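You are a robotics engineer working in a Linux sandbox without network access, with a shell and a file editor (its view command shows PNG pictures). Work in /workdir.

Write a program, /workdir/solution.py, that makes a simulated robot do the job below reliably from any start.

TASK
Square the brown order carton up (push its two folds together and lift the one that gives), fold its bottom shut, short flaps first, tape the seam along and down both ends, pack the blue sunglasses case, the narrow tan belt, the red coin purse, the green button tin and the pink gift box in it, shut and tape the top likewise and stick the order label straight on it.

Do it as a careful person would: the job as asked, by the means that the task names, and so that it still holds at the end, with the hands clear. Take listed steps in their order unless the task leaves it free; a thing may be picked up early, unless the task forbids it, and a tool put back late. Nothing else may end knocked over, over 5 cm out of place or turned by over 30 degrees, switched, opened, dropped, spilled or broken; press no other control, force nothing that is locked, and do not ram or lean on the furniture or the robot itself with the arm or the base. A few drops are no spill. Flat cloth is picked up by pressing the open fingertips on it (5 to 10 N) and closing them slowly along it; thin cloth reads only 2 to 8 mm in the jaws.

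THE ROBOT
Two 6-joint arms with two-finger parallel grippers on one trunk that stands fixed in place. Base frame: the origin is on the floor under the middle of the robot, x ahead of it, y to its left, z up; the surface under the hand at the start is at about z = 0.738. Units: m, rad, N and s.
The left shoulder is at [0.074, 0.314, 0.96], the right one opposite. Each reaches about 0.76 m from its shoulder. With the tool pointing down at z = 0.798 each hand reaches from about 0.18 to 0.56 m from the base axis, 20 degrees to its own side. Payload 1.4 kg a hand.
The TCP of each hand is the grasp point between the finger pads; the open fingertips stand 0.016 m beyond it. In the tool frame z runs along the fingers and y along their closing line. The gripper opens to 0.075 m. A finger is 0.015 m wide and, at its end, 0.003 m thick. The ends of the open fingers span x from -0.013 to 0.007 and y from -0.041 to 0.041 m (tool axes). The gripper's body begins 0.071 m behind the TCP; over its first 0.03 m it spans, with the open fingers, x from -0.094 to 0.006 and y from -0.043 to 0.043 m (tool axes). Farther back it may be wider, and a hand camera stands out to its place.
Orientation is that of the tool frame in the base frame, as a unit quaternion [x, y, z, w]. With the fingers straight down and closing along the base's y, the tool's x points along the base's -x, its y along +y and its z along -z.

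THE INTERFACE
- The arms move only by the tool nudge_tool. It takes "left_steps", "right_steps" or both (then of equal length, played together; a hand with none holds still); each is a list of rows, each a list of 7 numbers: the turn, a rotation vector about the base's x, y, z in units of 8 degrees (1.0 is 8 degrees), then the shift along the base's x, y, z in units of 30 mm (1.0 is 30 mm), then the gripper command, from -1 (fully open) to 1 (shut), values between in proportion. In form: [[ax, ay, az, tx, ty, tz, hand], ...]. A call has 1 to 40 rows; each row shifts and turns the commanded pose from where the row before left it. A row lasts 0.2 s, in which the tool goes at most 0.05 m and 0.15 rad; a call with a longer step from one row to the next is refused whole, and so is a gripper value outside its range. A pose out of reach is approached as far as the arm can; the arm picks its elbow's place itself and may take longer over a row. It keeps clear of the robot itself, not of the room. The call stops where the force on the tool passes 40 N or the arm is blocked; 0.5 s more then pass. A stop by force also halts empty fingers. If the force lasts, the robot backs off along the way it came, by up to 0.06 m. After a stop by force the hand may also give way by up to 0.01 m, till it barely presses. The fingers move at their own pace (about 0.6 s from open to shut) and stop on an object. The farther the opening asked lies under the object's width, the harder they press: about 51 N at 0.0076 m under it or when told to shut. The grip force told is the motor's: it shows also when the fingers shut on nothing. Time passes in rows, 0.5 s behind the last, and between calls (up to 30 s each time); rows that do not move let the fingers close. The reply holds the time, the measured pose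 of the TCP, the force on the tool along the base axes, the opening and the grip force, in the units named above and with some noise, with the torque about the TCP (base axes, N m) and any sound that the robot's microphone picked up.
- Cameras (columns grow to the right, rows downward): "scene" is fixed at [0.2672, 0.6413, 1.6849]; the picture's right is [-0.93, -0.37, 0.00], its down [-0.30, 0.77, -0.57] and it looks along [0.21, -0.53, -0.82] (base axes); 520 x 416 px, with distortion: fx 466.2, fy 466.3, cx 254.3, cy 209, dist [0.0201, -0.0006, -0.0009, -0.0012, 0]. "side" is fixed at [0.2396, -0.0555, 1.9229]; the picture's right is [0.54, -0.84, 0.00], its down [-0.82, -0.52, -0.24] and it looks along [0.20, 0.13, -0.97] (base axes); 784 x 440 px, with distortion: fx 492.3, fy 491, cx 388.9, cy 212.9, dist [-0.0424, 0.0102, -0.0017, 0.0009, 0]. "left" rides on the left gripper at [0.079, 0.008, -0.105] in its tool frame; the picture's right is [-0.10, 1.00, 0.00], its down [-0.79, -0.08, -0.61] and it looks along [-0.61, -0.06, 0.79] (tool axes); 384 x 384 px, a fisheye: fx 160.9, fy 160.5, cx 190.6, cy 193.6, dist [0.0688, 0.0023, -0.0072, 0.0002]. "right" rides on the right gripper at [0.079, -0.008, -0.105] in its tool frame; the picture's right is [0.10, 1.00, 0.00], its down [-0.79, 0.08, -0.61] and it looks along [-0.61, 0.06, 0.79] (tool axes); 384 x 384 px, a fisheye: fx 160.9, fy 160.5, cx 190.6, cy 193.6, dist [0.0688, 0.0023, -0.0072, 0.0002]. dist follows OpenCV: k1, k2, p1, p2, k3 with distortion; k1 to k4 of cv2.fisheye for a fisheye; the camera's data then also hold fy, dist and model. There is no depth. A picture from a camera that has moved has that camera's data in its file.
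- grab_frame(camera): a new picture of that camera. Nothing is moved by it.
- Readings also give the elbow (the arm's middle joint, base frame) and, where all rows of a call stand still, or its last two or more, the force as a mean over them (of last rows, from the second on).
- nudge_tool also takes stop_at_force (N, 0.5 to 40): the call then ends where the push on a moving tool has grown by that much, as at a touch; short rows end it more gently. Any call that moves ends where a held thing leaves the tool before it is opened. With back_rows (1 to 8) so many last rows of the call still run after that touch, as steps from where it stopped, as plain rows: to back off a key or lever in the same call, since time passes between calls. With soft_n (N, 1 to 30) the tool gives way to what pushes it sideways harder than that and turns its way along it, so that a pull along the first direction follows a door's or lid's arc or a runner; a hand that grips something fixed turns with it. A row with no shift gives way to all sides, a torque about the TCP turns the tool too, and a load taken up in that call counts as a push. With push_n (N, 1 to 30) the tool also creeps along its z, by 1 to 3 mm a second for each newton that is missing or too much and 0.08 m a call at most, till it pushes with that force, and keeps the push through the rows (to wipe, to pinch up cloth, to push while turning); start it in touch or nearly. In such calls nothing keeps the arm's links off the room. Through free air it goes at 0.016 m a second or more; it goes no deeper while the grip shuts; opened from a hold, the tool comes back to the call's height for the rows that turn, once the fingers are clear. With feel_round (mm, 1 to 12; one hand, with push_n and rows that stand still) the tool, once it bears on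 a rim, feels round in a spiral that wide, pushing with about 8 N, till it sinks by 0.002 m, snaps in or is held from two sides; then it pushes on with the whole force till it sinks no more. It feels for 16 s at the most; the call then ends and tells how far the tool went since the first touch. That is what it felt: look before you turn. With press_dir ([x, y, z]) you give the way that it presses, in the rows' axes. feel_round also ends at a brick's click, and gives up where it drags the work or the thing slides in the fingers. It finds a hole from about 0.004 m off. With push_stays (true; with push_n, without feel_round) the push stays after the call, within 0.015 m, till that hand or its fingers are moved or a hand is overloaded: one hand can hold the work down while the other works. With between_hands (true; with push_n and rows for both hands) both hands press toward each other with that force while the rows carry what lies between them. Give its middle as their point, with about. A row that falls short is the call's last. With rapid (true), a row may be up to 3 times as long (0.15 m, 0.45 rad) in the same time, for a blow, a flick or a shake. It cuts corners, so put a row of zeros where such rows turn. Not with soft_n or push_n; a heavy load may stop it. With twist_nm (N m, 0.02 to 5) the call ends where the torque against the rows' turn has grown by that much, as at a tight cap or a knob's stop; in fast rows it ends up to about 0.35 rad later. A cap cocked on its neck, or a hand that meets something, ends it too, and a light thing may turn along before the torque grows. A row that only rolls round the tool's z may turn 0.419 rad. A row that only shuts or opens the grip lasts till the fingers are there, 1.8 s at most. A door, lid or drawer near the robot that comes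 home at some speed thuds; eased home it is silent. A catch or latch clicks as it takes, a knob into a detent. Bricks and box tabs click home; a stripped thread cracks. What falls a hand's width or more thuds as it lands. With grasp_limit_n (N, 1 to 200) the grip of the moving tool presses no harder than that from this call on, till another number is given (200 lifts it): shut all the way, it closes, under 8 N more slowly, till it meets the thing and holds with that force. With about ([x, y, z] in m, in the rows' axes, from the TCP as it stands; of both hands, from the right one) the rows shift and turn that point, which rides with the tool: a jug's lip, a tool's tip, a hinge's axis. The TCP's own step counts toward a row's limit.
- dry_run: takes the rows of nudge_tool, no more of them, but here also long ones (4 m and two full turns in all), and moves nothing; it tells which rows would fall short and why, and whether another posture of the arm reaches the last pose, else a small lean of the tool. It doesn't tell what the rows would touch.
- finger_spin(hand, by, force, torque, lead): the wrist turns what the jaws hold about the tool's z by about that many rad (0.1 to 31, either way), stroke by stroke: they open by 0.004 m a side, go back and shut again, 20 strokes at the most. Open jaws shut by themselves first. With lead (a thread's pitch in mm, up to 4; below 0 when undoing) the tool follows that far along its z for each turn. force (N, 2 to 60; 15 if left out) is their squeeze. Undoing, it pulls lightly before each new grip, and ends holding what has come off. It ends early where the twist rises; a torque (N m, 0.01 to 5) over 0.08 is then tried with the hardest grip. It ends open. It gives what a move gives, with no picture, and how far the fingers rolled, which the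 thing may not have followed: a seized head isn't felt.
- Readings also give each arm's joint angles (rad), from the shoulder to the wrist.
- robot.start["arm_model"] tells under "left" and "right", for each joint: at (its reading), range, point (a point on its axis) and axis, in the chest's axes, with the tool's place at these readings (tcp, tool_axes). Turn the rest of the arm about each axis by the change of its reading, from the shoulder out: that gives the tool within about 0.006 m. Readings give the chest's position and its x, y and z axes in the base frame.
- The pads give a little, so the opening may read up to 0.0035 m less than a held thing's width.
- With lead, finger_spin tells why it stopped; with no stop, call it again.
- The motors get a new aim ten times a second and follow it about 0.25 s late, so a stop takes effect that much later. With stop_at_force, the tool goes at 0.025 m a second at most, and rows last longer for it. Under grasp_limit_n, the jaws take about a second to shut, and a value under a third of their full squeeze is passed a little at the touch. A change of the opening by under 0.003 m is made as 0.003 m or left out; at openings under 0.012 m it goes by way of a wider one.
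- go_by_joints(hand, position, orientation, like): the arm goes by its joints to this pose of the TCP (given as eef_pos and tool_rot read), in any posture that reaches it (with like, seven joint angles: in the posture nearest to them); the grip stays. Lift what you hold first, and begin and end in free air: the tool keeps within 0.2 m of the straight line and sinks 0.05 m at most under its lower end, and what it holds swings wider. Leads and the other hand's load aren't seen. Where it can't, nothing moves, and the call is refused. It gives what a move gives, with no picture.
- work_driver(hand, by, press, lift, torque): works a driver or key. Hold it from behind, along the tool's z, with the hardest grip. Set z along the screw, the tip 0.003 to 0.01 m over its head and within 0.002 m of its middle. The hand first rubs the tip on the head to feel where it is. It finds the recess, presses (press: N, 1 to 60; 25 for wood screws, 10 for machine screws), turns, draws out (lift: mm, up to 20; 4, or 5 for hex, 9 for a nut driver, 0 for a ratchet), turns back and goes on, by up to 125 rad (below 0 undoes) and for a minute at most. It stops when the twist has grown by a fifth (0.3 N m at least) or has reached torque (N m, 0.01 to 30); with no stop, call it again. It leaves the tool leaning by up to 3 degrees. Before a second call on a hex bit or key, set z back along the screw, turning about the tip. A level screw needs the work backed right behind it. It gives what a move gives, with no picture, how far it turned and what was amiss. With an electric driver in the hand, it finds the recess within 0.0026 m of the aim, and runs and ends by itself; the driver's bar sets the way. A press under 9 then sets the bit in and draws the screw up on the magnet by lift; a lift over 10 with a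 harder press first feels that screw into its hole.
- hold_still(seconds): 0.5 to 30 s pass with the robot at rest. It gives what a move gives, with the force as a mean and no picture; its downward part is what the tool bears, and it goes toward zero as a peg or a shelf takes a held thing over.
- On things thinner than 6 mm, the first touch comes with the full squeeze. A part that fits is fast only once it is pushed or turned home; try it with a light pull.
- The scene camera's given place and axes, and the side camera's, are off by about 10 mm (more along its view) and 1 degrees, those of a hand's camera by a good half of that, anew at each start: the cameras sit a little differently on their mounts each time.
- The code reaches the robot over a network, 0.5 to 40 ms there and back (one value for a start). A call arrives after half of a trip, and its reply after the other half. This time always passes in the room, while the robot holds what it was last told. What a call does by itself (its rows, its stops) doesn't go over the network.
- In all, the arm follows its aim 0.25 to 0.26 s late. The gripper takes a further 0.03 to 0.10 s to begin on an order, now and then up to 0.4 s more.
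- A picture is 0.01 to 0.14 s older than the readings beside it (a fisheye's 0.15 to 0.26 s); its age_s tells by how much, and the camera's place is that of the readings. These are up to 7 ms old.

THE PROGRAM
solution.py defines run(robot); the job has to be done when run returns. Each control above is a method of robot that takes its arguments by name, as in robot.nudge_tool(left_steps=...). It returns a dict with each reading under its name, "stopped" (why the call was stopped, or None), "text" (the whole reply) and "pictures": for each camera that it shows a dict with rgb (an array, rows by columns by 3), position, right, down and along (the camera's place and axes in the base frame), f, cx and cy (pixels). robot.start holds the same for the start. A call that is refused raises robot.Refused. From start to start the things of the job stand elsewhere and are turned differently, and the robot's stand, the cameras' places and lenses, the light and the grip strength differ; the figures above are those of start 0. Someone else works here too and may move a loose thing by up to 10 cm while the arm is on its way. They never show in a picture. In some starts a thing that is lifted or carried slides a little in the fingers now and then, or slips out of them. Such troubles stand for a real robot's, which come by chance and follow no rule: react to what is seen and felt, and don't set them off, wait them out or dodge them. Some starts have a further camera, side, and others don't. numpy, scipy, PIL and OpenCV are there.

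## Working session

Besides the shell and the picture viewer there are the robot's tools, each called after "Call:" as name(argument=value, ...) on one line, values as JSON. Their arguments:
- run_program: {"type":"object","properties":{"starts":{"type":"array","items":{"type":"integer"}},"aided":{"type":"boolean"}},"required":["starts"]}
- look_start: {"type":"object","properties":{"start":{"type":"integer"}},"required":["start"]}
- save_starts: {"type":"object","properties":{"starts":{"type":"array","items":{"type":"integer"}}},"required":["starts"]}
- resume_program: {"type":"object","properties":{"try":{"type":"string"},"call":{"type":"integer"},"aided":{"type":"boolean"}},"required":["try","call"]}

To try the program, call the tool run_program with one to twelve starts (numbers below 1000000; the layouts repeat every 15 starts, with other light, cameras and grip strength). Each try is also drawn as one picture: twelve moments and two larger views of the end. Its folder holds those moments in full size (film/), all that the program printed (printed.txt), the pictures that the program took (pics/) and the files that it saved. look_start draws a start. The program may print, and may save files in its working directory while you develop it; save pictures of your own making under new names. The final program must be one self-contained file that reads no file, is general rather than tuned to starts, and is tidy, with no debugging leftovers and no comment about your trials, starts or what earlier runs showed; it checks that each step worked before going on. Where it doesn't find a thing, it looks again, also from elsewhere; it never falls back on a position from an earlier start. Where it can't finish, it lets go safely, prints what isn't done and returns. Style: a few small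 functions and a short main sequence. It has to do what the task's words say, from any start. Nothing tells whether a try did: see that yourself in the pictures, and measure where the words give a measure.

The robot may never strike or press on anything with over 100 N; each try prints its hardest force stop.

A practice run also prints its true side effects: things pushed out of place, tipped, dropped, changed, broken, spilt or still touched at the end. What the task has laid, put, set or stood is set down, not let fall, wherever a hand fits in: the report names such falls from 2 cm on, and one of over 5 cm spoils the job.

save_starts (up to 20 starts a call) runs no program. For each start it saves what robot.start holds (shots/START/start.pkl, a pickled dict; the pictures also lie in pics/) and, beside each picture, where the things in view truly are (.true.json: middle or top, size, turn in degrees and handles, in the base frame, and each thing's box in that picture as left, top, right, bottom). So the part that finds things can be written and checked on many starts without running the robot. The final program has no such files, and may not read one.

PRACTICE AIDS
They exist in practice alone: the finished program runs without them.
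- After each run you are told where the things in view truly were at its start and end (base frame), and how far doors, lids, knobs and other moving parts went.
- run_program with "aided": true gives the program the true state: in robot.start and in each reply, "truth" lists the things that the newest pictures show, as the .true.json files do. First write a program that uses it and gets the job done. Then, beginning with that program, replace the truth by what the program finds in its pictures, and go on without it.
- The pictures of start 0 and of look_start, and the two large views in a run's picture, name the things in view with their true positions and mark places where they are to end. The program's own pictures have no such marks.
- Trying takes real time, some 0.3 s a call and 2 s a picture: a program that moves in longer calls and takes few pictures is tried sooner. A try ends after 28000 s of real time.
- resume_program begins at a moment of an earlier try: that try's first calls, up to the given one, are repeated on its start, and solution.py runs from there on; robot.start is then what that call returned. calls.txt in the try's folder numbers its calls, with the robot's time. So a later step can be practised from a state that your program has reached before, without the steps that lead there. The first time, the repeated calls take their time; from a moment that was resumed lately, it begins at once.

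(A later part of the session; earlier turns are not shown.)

Call:
resume_program(try="077_start17", call=413, aided=true)

```text
start 17: the program ran to its end; ended at 1012 s after 98 calls; force stops 0; side effects: ord tray was pushed out of place; ord carton back top is still touched; ord gun is still touched; picture: runs/078_start17/film.png
truly, at the start (base frame, m): brown order carton middle [0.393, 0.117, 0.738], turned -79.0 degrees; blue sunglasses case middle [0.454, 0.428, 0.757], turned 132.0 degrees; brown order carton inside top [0.349, 0.109, 0.824], turned -79.0 degrees; narrow tan belt middle [0.422, 0.337, 0.754], turned 129.0 degrees; red coin purse middle [0.495, 0.513, 0.752], turned 134.0 degrees; green button tin middle [0.359, 0.415, 0.751], turned 149.0 degrees; pink gift box middle [0.555, 0.439, 0.755], turned 123.0 degrees; order label middle [0.429, -0.47, 0.811], turned -97.0 degrees; brown order carton back bottom flap middle [0.332, -0.067, 0.747], turned to 0.0 degrees (shut 90.0, open 0.0); brown order carton front bottom flap middle [0.301, 0.099, 0.738], turned to 0.0 degrees (shut 90.0, open 0.0); brown order carton left bottom flap middle [0.298, 0.135, 0.744], turned to 0.0 degrees (shut 90.0, open 0.0); brown order carton back wall middle [0.425, -0.05, 0.747], turned to 178.0 degrees (shut 90.0, open 0.0); brown order carton left wall middle [0.387, 0.151, 0.744], turned to 2.0 degrees (shut 90.0, open 0.0); brown order carton back top flap middle [0.517, -0.033, 0.747], turned to 0.0 degrees (shut 90.0, open 0.0); brown order carton front top flap middle [0.486, 0.134, 0.738], turned to 0.0 degrees (shut 90.0, open 0.0); brown order carton left top flap middle [0.475, 0.168, 0.744], turned to 0.0 degrees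 (shut 90.0, open 0.0)
truly, at the end (base frame, m): brown order carton middle [0.52, 0.322, 0.788], turned -27.0 degrees; blue sunglasses case middle [0.512, 0.272, 0.76], turned 154.0 degrees; brown order carton inside top [0.481, 0.244, 0.744], turned -27.0 degrees; narrow tan belt middle [0.517, 0.181, 0.757], turned 163.0 degrees; red coin purse middle [0.512, 0.27, 0.789], turned 154.0 degrees; green button tin middle [0.509, 0.186, 0.782], turned 55.0 degrees; pink gift box middle [0.458, 0.208, 0.754], turned 156.0 degrees; order label middle [0.429, -0.47, 0.811], turned -97.0 degrees; brown order carton back top flap middle [0.448, 0.163, 0.882], turned to -0.1 degrees (shut 90.0, open 0.0); red tape gun middle [0.31, 0.198, 1.014], turned -39.0 degrees; brown order carton right top flap middle [0.558, 0.204, 0.856], turned to 60.6 degrees (shut 90.0, open 0.0); brown order carton back wall middle [0.448, 0.163, 0.788], turned to 92.2 degrees (shut 90.0, open 0.0); brown order carton left top flap middle [0.414, 0.279, 0.833], turned to 92.7 degrees (shut 90.0, open 0.0); brown order carton back bottom flap middle [0.467, 0.202, 0.738], turned to 90.0 degrees (shut 90.0, open 0.0); brown order carton right wall middle [0.593, 0.188, 0.788], turned to 87.8 degrees (shut 90.0, open 0.0); brown order carton front top flap middle [0.52, 0.322, 0.882], turned to -1.2 degrees (shut 90.0, open 0.0)
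truly, parts that move: brown order carton back bottom flap turns from 90 (shut) to 0 (open) degrees: 0 at the start, 0 to 90.2 on the way, 90 at the end; brown order carton front bottom flap turns from 90 (shut) to 0 (open) degrees: 0 at the start, 0 to 90.2 on the way, 90 at the end; brown order carton left bottom flap turns from 90 (shut) to 0 (open) degrees: 0 at the start, 0 to 90 on the way, 89.7 at the end; brown order carton back wall turns from 90 (shut) to 0 (open) degrees: 178 at the start, 92.2 to 178 on the way, 92.2 at the end; brown order carton left wall turns from 90 (shut) to 0 (open) degrees: 2 at the start, 2 to 87.8 on the way, 87.8 at the end; brown order carton back top flap turns from 90 (shut) to 0 (open) degrees: 0 at the start, -0.1 to 6.6 on the way, -0.1 at the end; brown order carton front top flap turns from 90 (shut) to 0 (open) degrees: 0 at the start, -1.2 to 1.5 on the way, -1.2 at the end; brown order carton left top flap turns from 90 (shut) to 0 (open) degrees: 0 at the start, 0 to 152.7 on the way, 92.7 at the end
  see 419 carton 0.82  [0.43  0.005] 89  moved 2 err [1 2 1] [ 0.  -0.  -1.8]
425 short L[ 0  0 -1] R[ 0  1 -1] | lbf=89 ltf=93 lw=87 rbf=89 rtf=60 [0.523, 0.018, 0.788] -88.0 90 
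CK 425 t=827
  see 431 carton 0.74  [0.43  0.006] 90  moved 1 err [1 3 1] [ 0.  -0.  -1.2]
  see 442 carton 0.68  [0.44  0.017] 155  moved 3 err [2 0 0] [-0.  -0.  -0.3]
442 steered L[0 0 0] R[3 1 0] | lbf=89 ltf=93 lw=87 rtf=60 [0.479, 0.106, 0.788] -25.0 90 
CK 442 t=864
443 _go2 L[1 1 0] R[1 0 0] | rtf=60 [0.479, 0.106, 0.788] -25.0 90 
444 _go2 L[ 2 -1  1] R[2 0 0] | rtf=60 [0.479, 0.106, 0.788] -25.0 90 
445 fold_over_tuck L[ 3 -2  2] R[ 1  0 -1] | rtf=94 [0.479, 0.106, 0.788] -25.0 90 
446 sweep L[2 1 2] R[-6 -5  6] | rtf=96 [0.51, 0.138, 0.788] -39.0 90 
447 fold_over_tuck L[-2  1 -1] R[-4 -4  5] |  [0.511, 0.139, 0.788] -39.0 90 
448 _go2 L[ 0  1 10] R[-2 -3  3] |  [0.511, 0.139, 0.788] -39.0 90 
449 sweep L[0 0 0] R[-4 -2  4] |  [0.511, 0.139, 0.788] -39.0 90 
451 sweep L[ 0  1 -1] R[1 2 0] |  [0.518, 0.15, 0.788] -36.0 90 
452 fold_long_flaps L[ 0  0 -2] R[2 2 0] |  [0.518, 0.15, 0.788] -36.0 90 
452 long L[ 0  0 -2] R[2 2 0] |  [0.518, 0.15, 0.788] -36.0 90 
453 _go2 L[-1  0 -2] R[ 1  1 -1] |  [0.518, 0.15, 0.788] -36.0 90 
456 _go2 L[-1  0 -2] R[0 0 0] |  [0.518, 0.15, 0.788] -36.0 90 
  see 458 carton 0.62  [0.467 0.072] 145  moved 61 err [3 4 0] [-0.  -0.   0.8]
CK 458 t=908
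  see 464 tape gun 0.71  [ 0.389 -0.336] -5  moved 6 err [-6 -1  0] [ 0.   0.  -0.5]
  see 478 tape gun 0.78  [ 0.387 -0.241] -52  moved 3 err [-6  7  0] [ 0.  0. -2.]
483 gun L[-2  0 -2] R[-1  0 -5] | bbf=90 ltf=92 lw=87 [0.518, 0.15, 0.788] -36.0 90 roller [-243  389  -15] lam 90 tilt 57 inhand [ 6 -1 -2] [-87 -19  -2] Ltip [100  -5 226]
CK 483 t=948
  # 509 ['the left upper arm leant on something, up to 10 N']
  # 510 ['the left upper arm leant on something, up to 10 N']
510 taped L[ 1  2 -1] R[ 0  1 -6] | bbf=90 ltf=92 rtf=60 [0.52, 0.322, 0.788] -27.0 90 roller [183   1  34] lam 26 tilt 2 inhand [10 -1  0] [-83 -20   0] Ltip [ 32 -64  43]
CK 511 t=1012
```

```bash
cd /workdir && ls && wc -l src/* seq.py dev.py exp.py mock.py && cat go.sh && cat seq.py
```

```text
__pycache__
dev.py
ed.py
exp.py
go.sh
mock.py
mont.py
old
pics
py
runs
seq.py
shots
solution.py
src
start0
tmp
  218 src/10_geometry.py
  147 src/20_camera.py
  228 src/25_things.py
  208 src/30_rig.py
   69 src/40_find.py
   31 src/45_grasp.py
  217 src/50_carton.py
   71 src/55_fold.py
  133 src/60_tape.py
   99 src/70_pack.py
   48 seq.py
  134 dev.py
   62 exp.py
   34 mock.py
 1699 total
#!/bin/bash
# go.sh RUN CALL 'python statements'  -> writes a throw-away solution.py that resumes there
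cat > /workdir/solution.py <<F
import sys; sys.path.insert(0,'/workdir')
from seq import *
def run(robot):
    rig=load('$1',$2,robot)
    try: $3
    except Trouble as e: print('TROUBLE',e,[f.name for f in __import__('traceback').extract_tb(e.__traceback__)])
F
from dev import *
import dev
def part1(rig):
    flat=slide_flat(rig);st(rig,'slid');save(rig)
    open_up(rig,flat);st(rig,'opened');find_carton(rig,.3);st(rig,'seen');save(rig)
    tip_over(rig,spread_on);rig.stood=rig.things['carton'].pose;find_carton(rig,.2);st(rig,'stood');save(rig)
def part2(rig):
    fold_short_flaps(rig,OPEN,152);st(rig,'short');find_carton(rig,.2);save(rig)
    bring_carton(rig,taping_place(rig));st(rig,'steered');save(rig)
    fold_long_flaps(rig,OPEN);st(rig,'long');find_carton(rig,.2);save(rig)
def part3(rig):
    rig.gunplaces=fetch_gun(rig);st(rig,'gun');save(rig)
def part4(rig):
    tape_seam(rig);st(rig,'taped');snap(rig);save(rig)
def part5(rig):
    rig.things['carton'].shape=carton_shape(OPEN,SHUT);return_gun(rig,*rig.gunplaces);save(rig)
def part6(rig):
    c=rig.things['carton'];rig.things['tray'].shape=tray_shape();bring_carton(rig,facing_place(rig));st(rig,'back');inspect(rig);save(rig)
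def part7(rig):
    c=rig.things['carton'];tip_over(rig,shut_on);c.pose=c.pose@turn(X,180);c.shape=carton_shape(SHUT,OPEN);find_carton(rig);st(rig,'lying');save(rig)
def part8(rig):
    tip_over(rig,shut_on);find_carton(rig);st(rig,'upright');save(rig)
def inspect(rig,far=True):
    if not isinstance(rig.robot,Spy): return
    C=rig.things['carton'].pose;ims=[]
    for h,t,o in((LEFT,(0,0,.05),(0,-.03,.2)),(LEFT,(.12,0,.02),(.17,-.13*(heading(C)>120),.13)),(RIGHT,(-.12,0,.02),(-.17,.04,.13))):
        rig.park(OTHER[h]) if len(ims)!=1 else 0
        rig.aim(h,apply(C,t),C[:3,:3]@o);v=rig.look(h)[0]
        F=C@(shift(z=.053) if not t[0] else shift(np.sign(t[0])*.123,0,0)@turn(Z,90*np.sign(t[0]))@turn(X,90))
        ims.append(ortho(v,F,(-.14,.14) if not t[0] else (-.07,.07),(-.09,.09),.0005))
    show(ims,3,'tape.png')
def goods(rig):
    if not isinstance(rig.robot,Spy): return
    F=inverse(true_pose(rig.robot.T,'carton',rig.things['carton'].pose)@FLOOR)
    print('   ',*['%s%s t%s'%(n[-4:],(apply(F,t['centre'])*1000).round().astype(int),t.get('tilt')) for n in SLOTS for t in [rig.robot.T[NAMES[n]]] if norm(apply(F,t['centre']))<.2])
def part9(rig,force=None):
    rig.park(RIGHT);find_goods(rig);home=rig.things['tray'].pose;goal=near_place(rig) if force is None else force@home
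    if effort(home,goal)>.03:
        drag_tray(rig,goal);find_goods(rig)
    save(rig)
    for n in SLOTS: pack(rig,n);rig.look(LEFT);goods(rig)
    save(rig)
    if effort(home,goal)>.03: drag_tray(rig,home);save(rig)
def part10(rig):
    rig.things['tray'].shape=tray_shape(False);find_carton(rig);fold_short_flaps(rig,SHUT,105);st(rig,'short');save(rig)
    bring_carton(rig,taping_place(rig),7);st(rig,'steered');save(rig)
def part11(rig):
    fold_long_flaps(rig,SHUT);st(rig,'long');find_carton(rig);save(rig)
```

```bash
cd /workdir && cat src/10_geometry* src/20_camera* src/25_things*
```

```text
"""Sets up the order carton, packs it, tapes it and labels it, with two arms and their cameras.

Poses are 4 x 4 matrices in the base frame. Lengths are in metres; angles that are written out
are in degrees, joint angles in radians.
"""
import collections
import functools
import itertools

import cv2
import numpy as np
from scipy import ndimage, sparse
from scipy.spatial import ConvexHull
from scipy.spatial.transform import Rotation

LEFT, RIGHT = HANDS = ("left", "right")
SIDE, OTHER = {LEFT: 1.0, RIGHT: -1.0}, {LEFT: RIGHT, RIGHT: LEFT}
X, Y, Z = np.eye(3)
RANDOM = np.random.default_rng(0)


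class Trouble(Exception):
    """A step has not worked."""


# ---------------------------------------------------------------- poses

def dot(a, b):
    return (a * b).sum(-1)


def norm(v):
    return np.linalg.norm(v, axis=-1)


def unit(v):
    v = np.asarray(v, float)
    return v / (norm(v)[..., None] + 1e-12)


def frame(origin, axes=np.eye(3)):
    pose = np.zeros(np.broadcast_shapes(np.shape(origin)[:-1], np.shape(axes)[:-2]) + (4, 4))
    pose[..., :3, :3], pose[..., :3, 3], pose[..., 3, 3] = axes, origin, 1
    return pose


def shift(x=0.0, y=0.0, z=0.0):
    return frame(np.stack(np.broadcast_arrays(x, y, z), -1))


def twist(vector):
    """The pose that is shifted by the first three numbers and turned by the last three."""
    return frame(vector[..., :3], Rotation.from_rotvec(vector[..., 3:]).as_matrix())


def turn(axis, degrees):
    cross, angle = np.cross(np.eye(3), unit(axis)), np.radians(degrees)[..., None, None]
    return frame(0 * X, np.eye(3) + np.sin(angle) * cross + (1 - np.cos(angle)) * (cross @ cross))


def pointing(origin, along, across):
    """The pose whose z runs along `along` and whose y lies nearest to `across`."""
    z = unit(along)
    x = unit(np.cross(across, z))
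    return frame(origin, np.stack([x, np.cross(z, x), z], -1))


def inverse(pose):
    return np.linalg.inv(pose)


def place(pose):
    return pose[..., :3, 3]


def heading(pose):
    return np.degrees(np.arctan2(pose[1, 0], pose[0, 0]))


def apply(pose, points):
    origin = place(pose) if pose.ndim == 2 else place(pose)[..., None, :]
    return np.asarray(points, float) @ pose[..., :3, :3].swapaxes(-1, -2) + origin


def difference(start, end):
    """The shift and the rotation vector, in base axes, that lead from one pose to another."""
    spin = Rotation.from_matrix(end[..., :3, :3] @ start[..., :3, :3].swapaxes(-1, -2))
    return np.concatenate([place(end) - place(start), spin.as_rotvec()], -1)


def effort(start, end):
    """How far apart poses are, a radian counting as 0.15 m."""
    step = difference(start, end)
    return norm(step[..., :3]) + 0.15 * norm(step[..., 3:])


def blend(start, end, count):
    """So many even steps from one pose to another."""
    steps = twist(difference(start, end) * np.arange(1, count + 1)[:, None] / count)
    return frame(place(start) + place(steps), steps[:, :3, :3] @ start[:3, :3])


def search(cost, usual, spread, rounds=500):
    """The values within a spread of the usual ones that cost least; straying costs a little."""
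    best, least = np.zeros(len(usual)), cost(*usual)
    for scale in np.geomspace(1, 0.03, rounds):
        trial = np.clip(best + scale * RANDOM.normal(size=len(best)), -1, 1)
        price = cost(*(usual + trial * spread)) + 0.002 * trial @ trial
        if price < least:
            best, least = trial, price
    return usual + best * spread


# ---------------------------------------------------------------- the arm

LOW = np.array([-2.583, -1.536, 0.035, -1.536, 0.035, -2.059])
HIGH = np.array([3.019, 2.059, 3.054, 1.536, 3.107, 2.059])
UPPER_ARM, FOREARM, ELBOW_KINK, WRIST, HAND, CRANK = 0.264, 0.2522, 0.2402, 0.0739, 0.1663, 0.044
STIFFNESS = np.array([295.0, 270.0, 270.0, 15.5, 13.0, 10.5])
WIDE = 0.075
FINGERTIP = shift(-0.003, 0, 0.016)


def arm_base(hand):
    return np.array([0.06, 0.3 * SIDE[hand], 0.96])


def arm_plane(bearing):
    outward = np.stack([np.cos(bearing), np.sin(bearing), 0 * bearing], -1)
    return outward, np.cross(Z, outward)


def mix(angle, first, second):
    return np.cos(angle)[..., None] * first + np.sin(angle)[..., None] * second


def arm_links(hand, joints):
    """The places of shoulder, elbow, both wrist joints and the wrist motor; the tool's pose."""
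    q, side = np.moveaxis(np.asarray(joints, float), -1, 0), SIDE[hand]
    outward, normal = arm_plane(-side * q[0])
    pitch = q[1] + q[2] + q[3]
    shoulder = arm_base(hand) + 0.02 * outward
    elbow = shoulder + UPPER_ARM * mix(q[1], Z, outward)
    bend = elbow + FOREARM * mix(q[1] + q[2] - ELBOW_KINK, Z, outward)
    wrist = bend + WRIST * mix(pitch, Z, outward)
    z = mix(side * (q[4] - np.pi / 2), mix(pitch, Z, outward), normal)
    unrolled = mix(pitch, outward, -Z)
    x = mix(-side * q[5], unrolled, np.cross(z, unrolled))
    tool = frame(wrist + HAND * z + CRANK * x, np.stack([x, np.cross(z, x), z], -1))
    return shoulder, elbow, bend, wrist, wrist - 0.05 * unrolled, tool


def tool_pose(hand, joints):
    return arm_links(hand, joints)[-1]


def solve_arm(hand, pose):
    """The joint angles for tool poses, and the room to the nearest limit (below 0: too far)."""
    side, x, z = SIDE[hand], pose[..., :3, 0], pose[..., :3, 2]
    wrist = place(pose) - HAND * z - CRANK * x - arm_base(hand)
    bearing = np.arctan2(wrist[..., 1], wrist[..., 0])
    outward, normal = arm_plane(bearing)
    pitch = (np.arctan2(dot(z, outward), z[..., 2]) + 0.5) % (2 * np.pi) - 0.5
    far = dot(wrist, outward) - 0.02 - WRIST * np.sin(pitch)
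    high = wrist[..., 2] - WRIST * np.cos(pitch)
    stretch = (far ** 2 + high ** 2 - UPPER_ARM ** 2 - FOREARM ** 2) / (2 * UPPER_ARM * FOREARM)
    bend = np.arccos(np.clip(stretch, -1, 1))
    lean = np.arctan2(far, high) - np.arctan2(FOREARM * np.sin(bend),
                                              UPPER_ARM + FOREARM * np.cos(bend))
    unrolled = mix(pitch, outward, -Z)
    roll = np.arctan2(dot(x, np.cross(z, unrolled)), dot(x, unrolled))
    swing = np.arcsin(np.clip(dot(z, normal), -1, 1))
    joints = np.stack([-side * bearing, lean, bend + ELBOW_KINK, pitch - lean - bend - ELBOW_KINK,
                       np.pi / 2 + side * swing, -side * roll], -1)
    room = np.minimum(joints - LOW, HIGH - joints).min(-1)
    return joints, np.minimum(room, 2 * (0.98 - stretch))


def joint_rates(hand, joints, point=FINGERTIP):
    """How a frame that rides on the tool shifts and turns with each joint."""
    return difference(tool_pose(hand, joints) @ point,
                      tool_pose(hand, joints + 1e-5 * np.eye(6)) @ point) / 1e-5


def bearing_on(hand, pose, force, point=FINGERTIP):
    """The pose to ask for, so that the soft arm stands at `pose` and pushes with `force`."""
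    joints = solve_arm(hand, pose)[0]
    give = joint_rates(hand, joints, point)[:, :3] @ force / STIFFNESS
    return tool_pose(hand, joints + give) @ inverse(tool_pose(hand, joints)) @ pose


def beads(start, end, count):
    """Balls (x, y, z, radius) in a line."""
    return np.linspace(start, end, count)


def hand_balls(gap):
    """Balls that fill a hand, in its tool frame."""
    finger = np.vstack([beads((0.004, 0.002, 0.013, 0.003), (-0.006, 0.012, -0.05, 0.013), 6),
                        beads((-0.01, 0.002, 0.013, 0.003), (-0.06, 0.012, -0.05, 0.013), 6)])
    finger[:, 1] += gap / 2
    rails = [beads((x, -0.032, -0.083, 0.013), (x, 0.032, -0.083, 0.013), 4)
             for x in (-0.082, -0.006)]
    return np.vstack([finger, finger * [1, -1, 1, 1], *rails,
                      beads((-CRANK, 0, -0.1, 0.033), (-CRANK, 0, -0.16, 0.033), 3),
                      beads((0, 0, -0.14, 0.012), (0.06, 0, -0.13, 0.012), 4),
                      [(0.086, 0, -0.118, 0.026)]])


def arm_balls(hand, joints, in_hand):
    """The middles and radii of balls that fill an arm; `in_hand` are those on its tool."""
    *links, tool = arm_links(hand, joints)
    stations = np.r_[np.linspace(0.25, 2, 10), 3, 4]
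    weights = np.array([np.interp(stations, range(5), row) for row in np.eye(5)]).T
    middles = np.concatenate([weights @ np.stack(links, -2), apply(tool, in_hand[:, :3])], -2)
    return middles, np.r_[weights @ [0.045, 0.065, 0.043, 0.036, 0.04], in_hand[:, 3]]


# ---------------------------------------------------------------- the hand cameras

TIP_CORNERS = np.array([[0.007, -0.0387, 0.014], [0.007, 0.0387, 0.014]])
JOINT_PLAY = np.radians([0.3, 0.3, 0.3, 0.35, 0.4, 0.5])


class View:
    """A picture of a hand's fisheye camera, with the best known pose of that camera."""

    def __init__(self, hand, picture, joints):
        self.hand, self.joints, self.rgb = hand, joints, picture["rgb"]
        self.focal = np.array([picture["f"], picture["fy"]])
        self.centre = np.array([picture["cx"], picture["cy"]])
        self.angles = np.linspace(0, 1.6, 400)
        self.radii = self.angles * np.polyval([*picture["dist"][::-1], 1], self.angles ** 2)
        self.pose = pointing(picture["position"], picture["along"], picture["down"])
        self.mount = inverse(tool_pose(hand, joints)) @ self.pose
        half = len(self.rgb) // 2
        self.clear = cv2.circle(np.zeros(self.rgb.shape[:2], np.uint8), (half, half), half - 7, 1, -1)

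    @property
    def tool(self):
        return self.pose @ inverse(self.mount)

    def pixels(self, points):
        local = apply(inverse(self.pose), points)
        angle = np.arctan2(norm(local[..., :2]), local[..., 2])
        radius = np.interp(angle, self.angles, self.radii)
        return unit(local[..., :2]) * radius[..., None] * self.focal + self.centre

    def bearings(self, pixels):
        """The unit rays through pixels, in the camera's axes."""
        flat = (pixels - self.centre) / self.focal
        angle = np.interp(norm(flat), self.radii, self.angles)[..., None]
        return np.concatenate([unit(flat) * np.sin(angle), np.cos(angle)], -1)

    def cover(self, middles, radii):
        """Leaves out the pixels that balls may hide."""
        offsets = middles - place(self.pose)
        sizes = self.focal[0] * np.arcsin(np.minimum(1, (radii + 0.004) / norm(offsets)))
        ahead = offsets @ self.pose[:3, 2] > 0.02
        for spot, size in zip(self.pixels(middles[ahead]), sizes[ahead]):
            cv2.circle(self.clear, spot.round().astype(int).tolist(), int(1.2 * size), 0, -1)

    def find_features(self):
        grey = cv2.cvtColor(self.rgb, cv2.COLOR_RGB2GRAY)
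        finder = cv2.SIFT_create(1200, contrastThreshold=0.015)
        spots, looks = finder.detectAndCompute(grey, self.clear)
        if len(spots) < 2:
            self.rays, self.looks = np.tile(Z, (2, 1)), np.zeros((2, 128), np.float32)
            return
        self.rays = self.bearings(np.array([spot.pt for spot in spots]) - 0.25)
        self.looks = np.sqrt(looks / looks.sum(1, keepdims=True))


def match_features(views):
    """For every feature that a pair of views shares: both view numbers and both rays."""
    found = []
    for view in views:
        view.find_features()
    for i, j in itertools.combinations(range(len(views)), 2):
        if norm(place(views[i].pose) - place(views[j].pose)) < 0.04:
            continue
        alike = views[i].looks @ views[j].looks.T
        best = alike.argmax(1)
        second, first = np.partition(alike, -2, axis=1)[:, -2:].T
        good = (1 - first < 0.6 * (1 - second)) & (alike.argmax(0)[best] == np.arange(len(best)))
        found.append((np.full(good.sum(), i), np.full(good.sum(), j),
                      views[i].rays[good], views[j].rays[best[good]]))
    return [np.concatenate(column) for column in zip(*found)]


def ray_misses(poses, matches):
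    """By what angle each matched pair of rays fails to meet, and its slopes over both poses."""
    i, j, ray_i, ray_j = matches
    a, b = dot(poses[i, :3, :3], ray_i[:, None]), dot(poses[j, :3, :3], ray_j[:, None])
    base = place(poses)[j] - place(poses)[i]
    off_a, off_b = (base - ray * dot(ray, base)[:, None] for ray in (a, b))
    scale = np.hypot(norm(off_a), norm(off_b))[:, None]
    miss = dot(base, np.cross(a, b) / scale)
    moved = np.cross(a, b) - miss[:, None] * (off_a + off_b) / scale
    slopes = np.hstack([-moved, np.cross(a, np.cross(b, base)),
                        moved, np.cross(b, np.cross(base, a))]) / scale
    columns = np.hstack([6 * k[:, None] + np.arange(6) for k in (i, j)])
    return miss, sparse.csr_matrix((slopes.ravel(), columns.ravel(), 12 * np.arange(len(i) + 1)),
                                   shape=(len(i), 6 * len(poses)))


def adjust(poses_of, spread, matches, coarsest):
    """The likeliest values (of the given spread) whose camera poses make matched rays meet."""
    values, nudges = np.zeros(len(spread)), 1e-5 * np.eye(len(spread))
    for tolerance in [*np.geomspace(coarsest, 0.002, 10), *[0.002] * 6]:
        poses = poses_of(values)
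        miss, slopes = ray_misses(poses, matches)
        weight = 1 / (1 + (miss / tolerance) ** 2) / (2 * tolerance)
        slopes = sparse.diags(weight) @ slopes
        chain = np.array([difference(poses, poses_of(values + d)).ravel() for d in nudges]) / 1e-5
        values -= np.linalg.solve(chain @ (slopes.T @ slopes) @ chain.T + np.diag(spread ** -2),
                                  chain @ (slopes.T @ (miss * weight)) + values / spread ** 2)
    return values, int((abs(miss) < 0.004).sum())


def find_mount(views):
    """Where the camera sits on the hand, from the open fingertips that all its pictures share."""
    view, zoom = views[0], 4
    grey = np.percentile([cv2.cvtColor(v.rgb, cv2.COLOR_RGB2GRAY) for v in views], 60, axis=0)
    grey = cv2.resize(grey, None, fx=zoom, fy=zoom, interpolation=cv2.INTER_CUBIC)
    tips = []
    for u, v in (view.pixels(apply(view.tool, TIP_CORNERS)) * zoom).astype(int) - 110:
        patch = grey[v:v + 260, u:u + 220]
        dark = patch < (np.percentile(patch, 2) + np.percentile(patch, 60)) / 2
        blobs, _ = ndimage.label(dark)
        rows, columns = np.nonzero(blobs == np.bincount(blobs[dark]).argmax())
        tips.append([u + columns[rows < rows.min() + 6].mean(), v + rows.min() - 0.5])
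    rays = view.bearings((np.array(tips) + 0.5) / zoom - 0.5) @ view.mount[:3, :3].T
    rays /= np.hypot(rays[:, 0], rays[:, 2])[:, None]
    seen = rays * np.ptp(TIP_CORNERS[:, 1]) / np.ptp(rays[:, 1])
    return frame((TIP_CORNERS - seen).mean(0), view.mount[:3, :3])


def calibrate(views):
    """Puts the views in their true poses; returns each arm's joint offsets and camera mount."""
    own = {hand: [v for v in views if v.hand == hand] for hand in HANDS}
    views = own[LEFT] + own[RIGHT]
    seat = {hand: find_mount(own[hand]) for hand in HANDS}
    pivot = frame(TIP_CORNERS.mean(0))

    def unpack(values):
        for hand, rows in zip(HANDS, values.reshape(2, -1, 6)):
            mount = pivot @ twist(rows[1]) @ inverse(pivot) @ seat[hand]
            joints = np.array([v.joints for v in own[hand]]) + rows[0] + rows[2:]
            yield rows[0], mount, tool_pose(hand, joints) @ mount

    spread = np.tile(np.r_[[0.03] * 6, [0.0005] * 3, [0.008] * 3,
                           np.tile(JOINT_PLAY, len(own[LEFT]))], 2)
    matches = match_features(views)
    values, support = adjust(lambda v: np.vstack([poses for _, _, poses in unpack(v)]),
                             spread, matches, 0.06)
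    if support < 500:
        raise Trouble("the cameras see too little to find their true places")
    offsets, mounts = {}, {}
    for hand, (offsets[hand], mounts[hand], poses) in zip(HANDS, unpack(values)):
        for view, view.pose in zip(own[hand], poses):
            view.mount = mounts[hand]
    return offsets, mounts


# ---------------------------------------------------------------- what things look like

# Hue (degrees), saturation and brightness, each from and to, once the table has its usual green.
COLOURS = {"table": (85, 175, 0.09, 0.35, 0.15, 1), "card": (15, 72, 0.2, 1, 0.1, 1),
           "white": (0, 360, 0, 0.12, 0.52, 1), "dark": (0, 360, 0, 0.5, 0, 0.48),
           "red": (340, 378, 0.3, 1, 0.12, 1), "amber": (18, 62, 0.45, 1, 0.15, 1),
           "tan": (10, 45, 0.33, 1, 0.15, 1), "green": (80, 160, 0.25, 1, 0.12, 1),
           "blue": (195, 255, 0.22, 1, 0.08, 1), "pink": (290, 374, 0.07, 0.55, 0.2, 1)}
TABLE_GREEN = (0.59, 0.71, 0.61)

LENGTH, WIDTH, WALL, FLAP, CARD, SLIT = 0.24, 0.17, 0.102, 0.085, 0.003, 0.006
TOP, END = shift(z=(WALL + CARD) / 2), LENGTH / 2 + CARD
OPEN, SHUT = (0, 0), (90, 90)
TRAY, TRAY_FLOOR, FEEDER_HEIGHT, LABEL = (0.21, 0.28), 0.004, 0.075, np.array([0.114, 0.076])
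GUN_HEIGHT, HANDLE_Y = 0.029, -0.015
ROLL, ROLLER, ROLLER_RADIUS = shift(0.04, 0.011), shift(0.143, -0.047), 0.012
# Colour, plan (two sides or a diameter), height and the radius of the edges.
GOODS = {"sunglasses case": ("blue", (0.135, 0.048), 0.034, 0.015),
         "belt": ("tan", (0.056,), 0.028, 0.003), "coin purse": ("red", (0.072, 0.046), 0.024, 0.009),
         "button tin": ("green", (0.051,), 0.023, 0.003),
         "gift box": ("pink", (0.048, 0.048), 0.026, 0.002)}

# Blocks are (pose, size). Marks are (colour, weight, points), a weight below 0 for "not this";
# marks on edges also have the normals of both faces, and count only where they are the outline.
Shape = collections.namedtuple("Shape", "blocks marks")


class Thing:
    """Something on the table, where it was last seen or put."""

    def __init__(self, shape, pose):
        self.shape, self.pose, self.skew, self.views = shape, pose, 0.0, []

    def blocks(self):
        return [(self.pose @ pose, size) for pose, size in self.shape.blocks]

    def edges(self):
        return edge_points(self.shape.blocks, 4)


def edge_points(blocks, count):
    return np.vstack([apply(pose, outline(size[:2], -size[2] / 2, size[2] / 2, count=count))
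                      for pose, size in blocks])


def distances(points, blocks):
    """How far each point lies outside the nearest of the blocks."""
    nearest = np.ones(points.shape[:-1])
    for pose, size in blocks:
        beyond = abs((points - place(pose)) @ pose[:3, :3]) - np.array(size) / 2
        nearest = np.minimum(nearest, norm(np.maximum(beyond, 0)) + np.minimum(beyond.max(-1), 0))
    return nearest


def outline(plan, *heights, grown=0.0, count=6):
    """Points round a rectangle or a circle at each of the heights."""
    side = np.column_stack([np.linspace(-1, 1, count, endpoint=False), -np.ones(count)])
    ring = np.vstack([side, -side, side[:, ::-1] * [-1, 1], side[:, ::-1] * [1, -1]])
    ring = (unit(ring) if len(plan) == 1 else ring) * (np.array(plan) / 2 + grown)
    return np.vstack([np.insert(ring, 2, z, axis=1) for z in heights])


def contour_marks(colour, blocks):
    """Marks just within and just beyond the outer edges of blocks."""
    hull = ConvexHull(edge_points(blocks, 1))
    normals, found = hull.equations[:, :3], []
    for (face, corner), neighbour in np.ndenumerate(hull.neighbors):
        if face < neighbour and normals[face] @ normals[neighbour] < 0.95:
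            a, b = hull.points[np.delete(hull.simplices[face], corner)]
            found += [(point, normals[face], normals[neighbour])
                      for point in np.linspace(a, b, 2 + int(norm(b - a) / 0.04))[1:-1]
                      if distances(point, blocks) < 0.005]
    points, *faces = np.swapaxes(found, 0, 1)
    return [(colour, weight, points + beyond * unit(sum(faces)), *faces)
            for weight, beyond in ((1, -0.005), (-1, 0.003))]


def flat_shape():
    plan = (WALL + 2 * FLAP, LENGTH + WIDTH)
    return Shape([(shift(z=CARD), (*plan, 2 * CARD))],
                 [("card", 1, outline(plan, CARD, grown=-0.003, count=10)),
                  ("card", -1, outline(plan, CARD, grown=0.012))])


def carton_shape(lower=OPEN, upper=OPEN):
    """Walls and flaps about the middle, x along the seam; each end's short and long flap angle."""
    short_sides, long_sides = plates = [], []
    for quarter in range(4):
        long = quarter % 2
        across, along = (WIDTH, LENGTH) if long else (LENGTH, WIDTH)
        wall = turn(Z, 90 * quarter) @ shift((across + CARD) / 2) @ turn(Y, -90)
        plates[long].append((wall, (WALL, along + CARD, CARD)))
        for end, angles in ((1, upper), (-1, lower)):
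            hinge = shift(end * (WALL / 2 - 0.005 * (not long))) @ turn(Y, -end * angles[long])
            plates[long].append((wall @ hinge @ shift(end * FLAP / 2), (FLAP, along - SLIT, CARD)))
    return Shape(short_sides + long_sides,
                 contour_marks("card", short_sides) + contour_marks("card", long_sides))


def good_shape(colour, plan, height, radius):
    sides = outline(plan, max(radius, 0.4 * height), height - radius, grown=-0.003)
    step = np.arange(len(sides)) % 6
    return Shape([(shift(z=height / 2), (plan[0], plan[-1], height))],
                 [(colour, 2, sides[(step != 3) & ((step > 0) | (radius < 0.005))]),
                  (colour, -1, outline(plan, 0.6 * height, grown=0.007 + height / 2 - radius))])


def gun_shape():
    """The tape gun on its side, x from the handle to the head."""
    handle = shift(-0.082, HANDLE_Y)
    return Shape([(handle, (0.131, 0.022, 0.03)), (ROLL, (0.1, 0.1, 0.056)),
                  (shift(0.122, -0.025), (0.064, 0.075, 0.056))],
                 [("red", 1, apply(handle, outline((0.131, 0.022), -0.01, 0.01, grown=-0.002))),
                  ("red", 1, apply(ROLL, outline((0.068,), 0.028))),
                  ("amber", 1, apply(ROLL, outline((0.098,), 0.026)))])


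def feeder_shape():
    """The feeder about its label's middle, x from the label's free end inward."""
    body, plan = shift(0.026), (0.118, 0.12)
    margin = outline(LABEL, 0, grown=0.003, count=10)
    return Shape([(body @ shift(z=-FEEDER_HEIGHT / 2), (*plan, FEEDER_HEIGHT))],
                 [("white", 2, outline(LABEL, 0, grown=-0.003, count=10)),
                  ("white", -1, margin[margin[:, 0] > -0.025]),
                  ("table", -1, apply(body, outline(plan, 0, -0.07, grown=-0.004))),
                  ("dark", 1, apply(body, outline(plan, -0.01, -0.06, grown=-0.006)))])


def tray_shape(laden=True):
    return Shape([(shift(z=0.006), (*TRAY, 0.012))] + laden * [(shift(z=0.02), (0.18, 0.25, 0.036))],
                 [("table", -1, outline(TRAY, 0.008, grown=-0.003)),
                  ("card", -1, outline(TRAY, 0.008, grown=-0.015)),
                  ("table", 1, outline(TRAY, 0.006, grown=0.012))])


def board_shape():
    """The instruction board about the middle of its foot; it leans back along x."""
    face, plan = turn(Y, -70) @ shift(0.21), (0.42, 0.42)
    foot = np.linspace((0, -0.2, 0), (0, 0.2, 0), 15)
    beside = outline(plan, 0, grown=0.012, count=14)
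    return Shape([(face @ shift(z=-0.04), (0.44, 0.44, 0.08))],
                 [("white", 1, foot + [0.003, 0, 0.008]), ("table", 1, foot - 0.008 * X),
                  ("white", 1, apply(face, outline(plan, 0, grown=-0.006))),
                  ("table", -3, apply(face, outline(plan, 0, grown=-0.03))),
                  ("table", 1, apply(face, beside[abs(beside[:, 0] + 0.14) < 0.06]))])


def table_shape():
    """The table top about the middle of its near edge."""
    edge = np.linspace((0, -0.45, 0), (0, 0.45, 0), 30)
    return Shape([(shift(0.5, 0, -0.2), (1.0, 2.0, 0.4))],
                 [("table", 1, edge + 0.008 * X), ("table", -1, edge - 0.012 * X)])


# ---------------------------------------------------------------- finding things in pictures

def table_colour(views):
    pixels = np.vstack([view.rgb[view.clear > 0][::7] for view in views]).astype(float)
    green = (pixels[:, 1] > 1.05 * pixels[:, [0, 2]].max(1)) & (pixels[:, 1] > 80)
    if green.sum() < 200:
        raise Trouble(f"the {views[0].hand} camera does not show the table")
    return np.median(pixels[green], 0)


def colour_mask(view, colour):
    balanced = [np.interp(view.rgb[..., c], [0, view.green[c], 255], [0, TABLE_GREEN[c], 1])
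                for c in range(3)]
    hsv = cv2.cvtColor(np.dstack(balanced).astype(np.float32), cv2.COLOR_RGB2HSV)
    low, high = COLOURS[colour][::2], COLOURS[colour][1::2]
    hsv[..., 0] = (hsv[..., 0] - low[0]) % 360 + low[0]
    mask = ((hsv >= low) & (hsv <= high)).all(-1).astype(np.float32)
    return cv2.morphologyEx(mask, cv2.MORPH_CLOSE, np.ones((3, 3)))


@functools.lru_cache(120)
def evidence(view, colour, wanted, blur):
    """For each pixel, how much it speaks for (up to 1) or against (down to -1) a mark on it."""
    if blur > 1:
        return cv2.GaussianBlur(evidence(view, colour, wanted, 1), None, blur)
    mask = colour_mask(view, colour)
    wrong = cv2.GaussianBlur(1 - mask if wanted else mask, None, 0.9)
    return (wanted - wrong ** 2) * view.clear


def agreement(views, shape, poses, blur=1):
    """How well the pictures bear out each of the poses: 1 at best."""
    total, seen = 0, 1e-9
    for colour, weight, points, *faces in shape.marks:
        for view in views:
            pixels = view.pixels(apply(poses, points)).astype(np.float32)
            found = cv2.remap(evidence(view, colour, weight > 0, blur), pixels, None,
                              cv2.INTER_LINEAR)
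            in_view = 0.15 + 0.85 * cv2.remap(view.clear, pixels, None, cv2.INTER_NEAREST)
            if faces:
                sight = apply(inverse(poses), place(view.pose)[None]) - points
                counts = dot(sight, faces[0]) * dot(sight, faces[1]) < 0
                found, in_view = found * counts, in_view * counts
            total += abs(weight) * found.mean(-1)
            seen += max(weight, 0) * in_view.mean(-1)
    return total / seen


def vary(poses, spread, count):
    """Poses near the given ones; the spread is that of shift, turn and shear."""
    changes = RANDOM.uniform(-1, 1, (count, 7)) * spread
    poses, steps = poses[np.arange(count) % len(poses)], twist(changes[:, :6])
    shear = np.eye(3) + changes[:, 6, None, None] * np.outer(X, Y)
    return frame(place(poses) + place(steps), steps[:, :3, :3] @ poses[:, :3, :3] @ shear)


def on_table(reach, degrees, height=0.0, shear=0.0):
    """The spread of a thing that stands on a level surface."""
    return np.array([reach, reach, height, 0, 0, np.radians(degrees), shear])


def fit(views, shape, guess, spread, count=1500):
    """The pose within the spread of a guess that suits the pictures best, and how well."""
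    poses = np.vstack([[guess], vary(np.array([guess]), spread, count)])
    step = np.minimum(spread, [0.04, 0.04, 0.02, 0.3, 0.3, 0.4, 0.3])
    for scale in np.geomspace(1, 0.015, 22):
        blur = 6 if scale > 0.6 else 3 if scale > 0.2 else 1
        keep = int(3 + 25 * scale)
        best = poses[np.argsort(-agreement(views, shape, poses, blur))[:keep]]
        poses = np.vstack([best, vary(best, scale * step, 40 + 5 * keep)])
        poses = poses[(abs(place(poses) - place(guess)) <= spread[:3] + 1e-6).all(1)]
    return best[0], agreement(views, shape, best[:1])[0]
```

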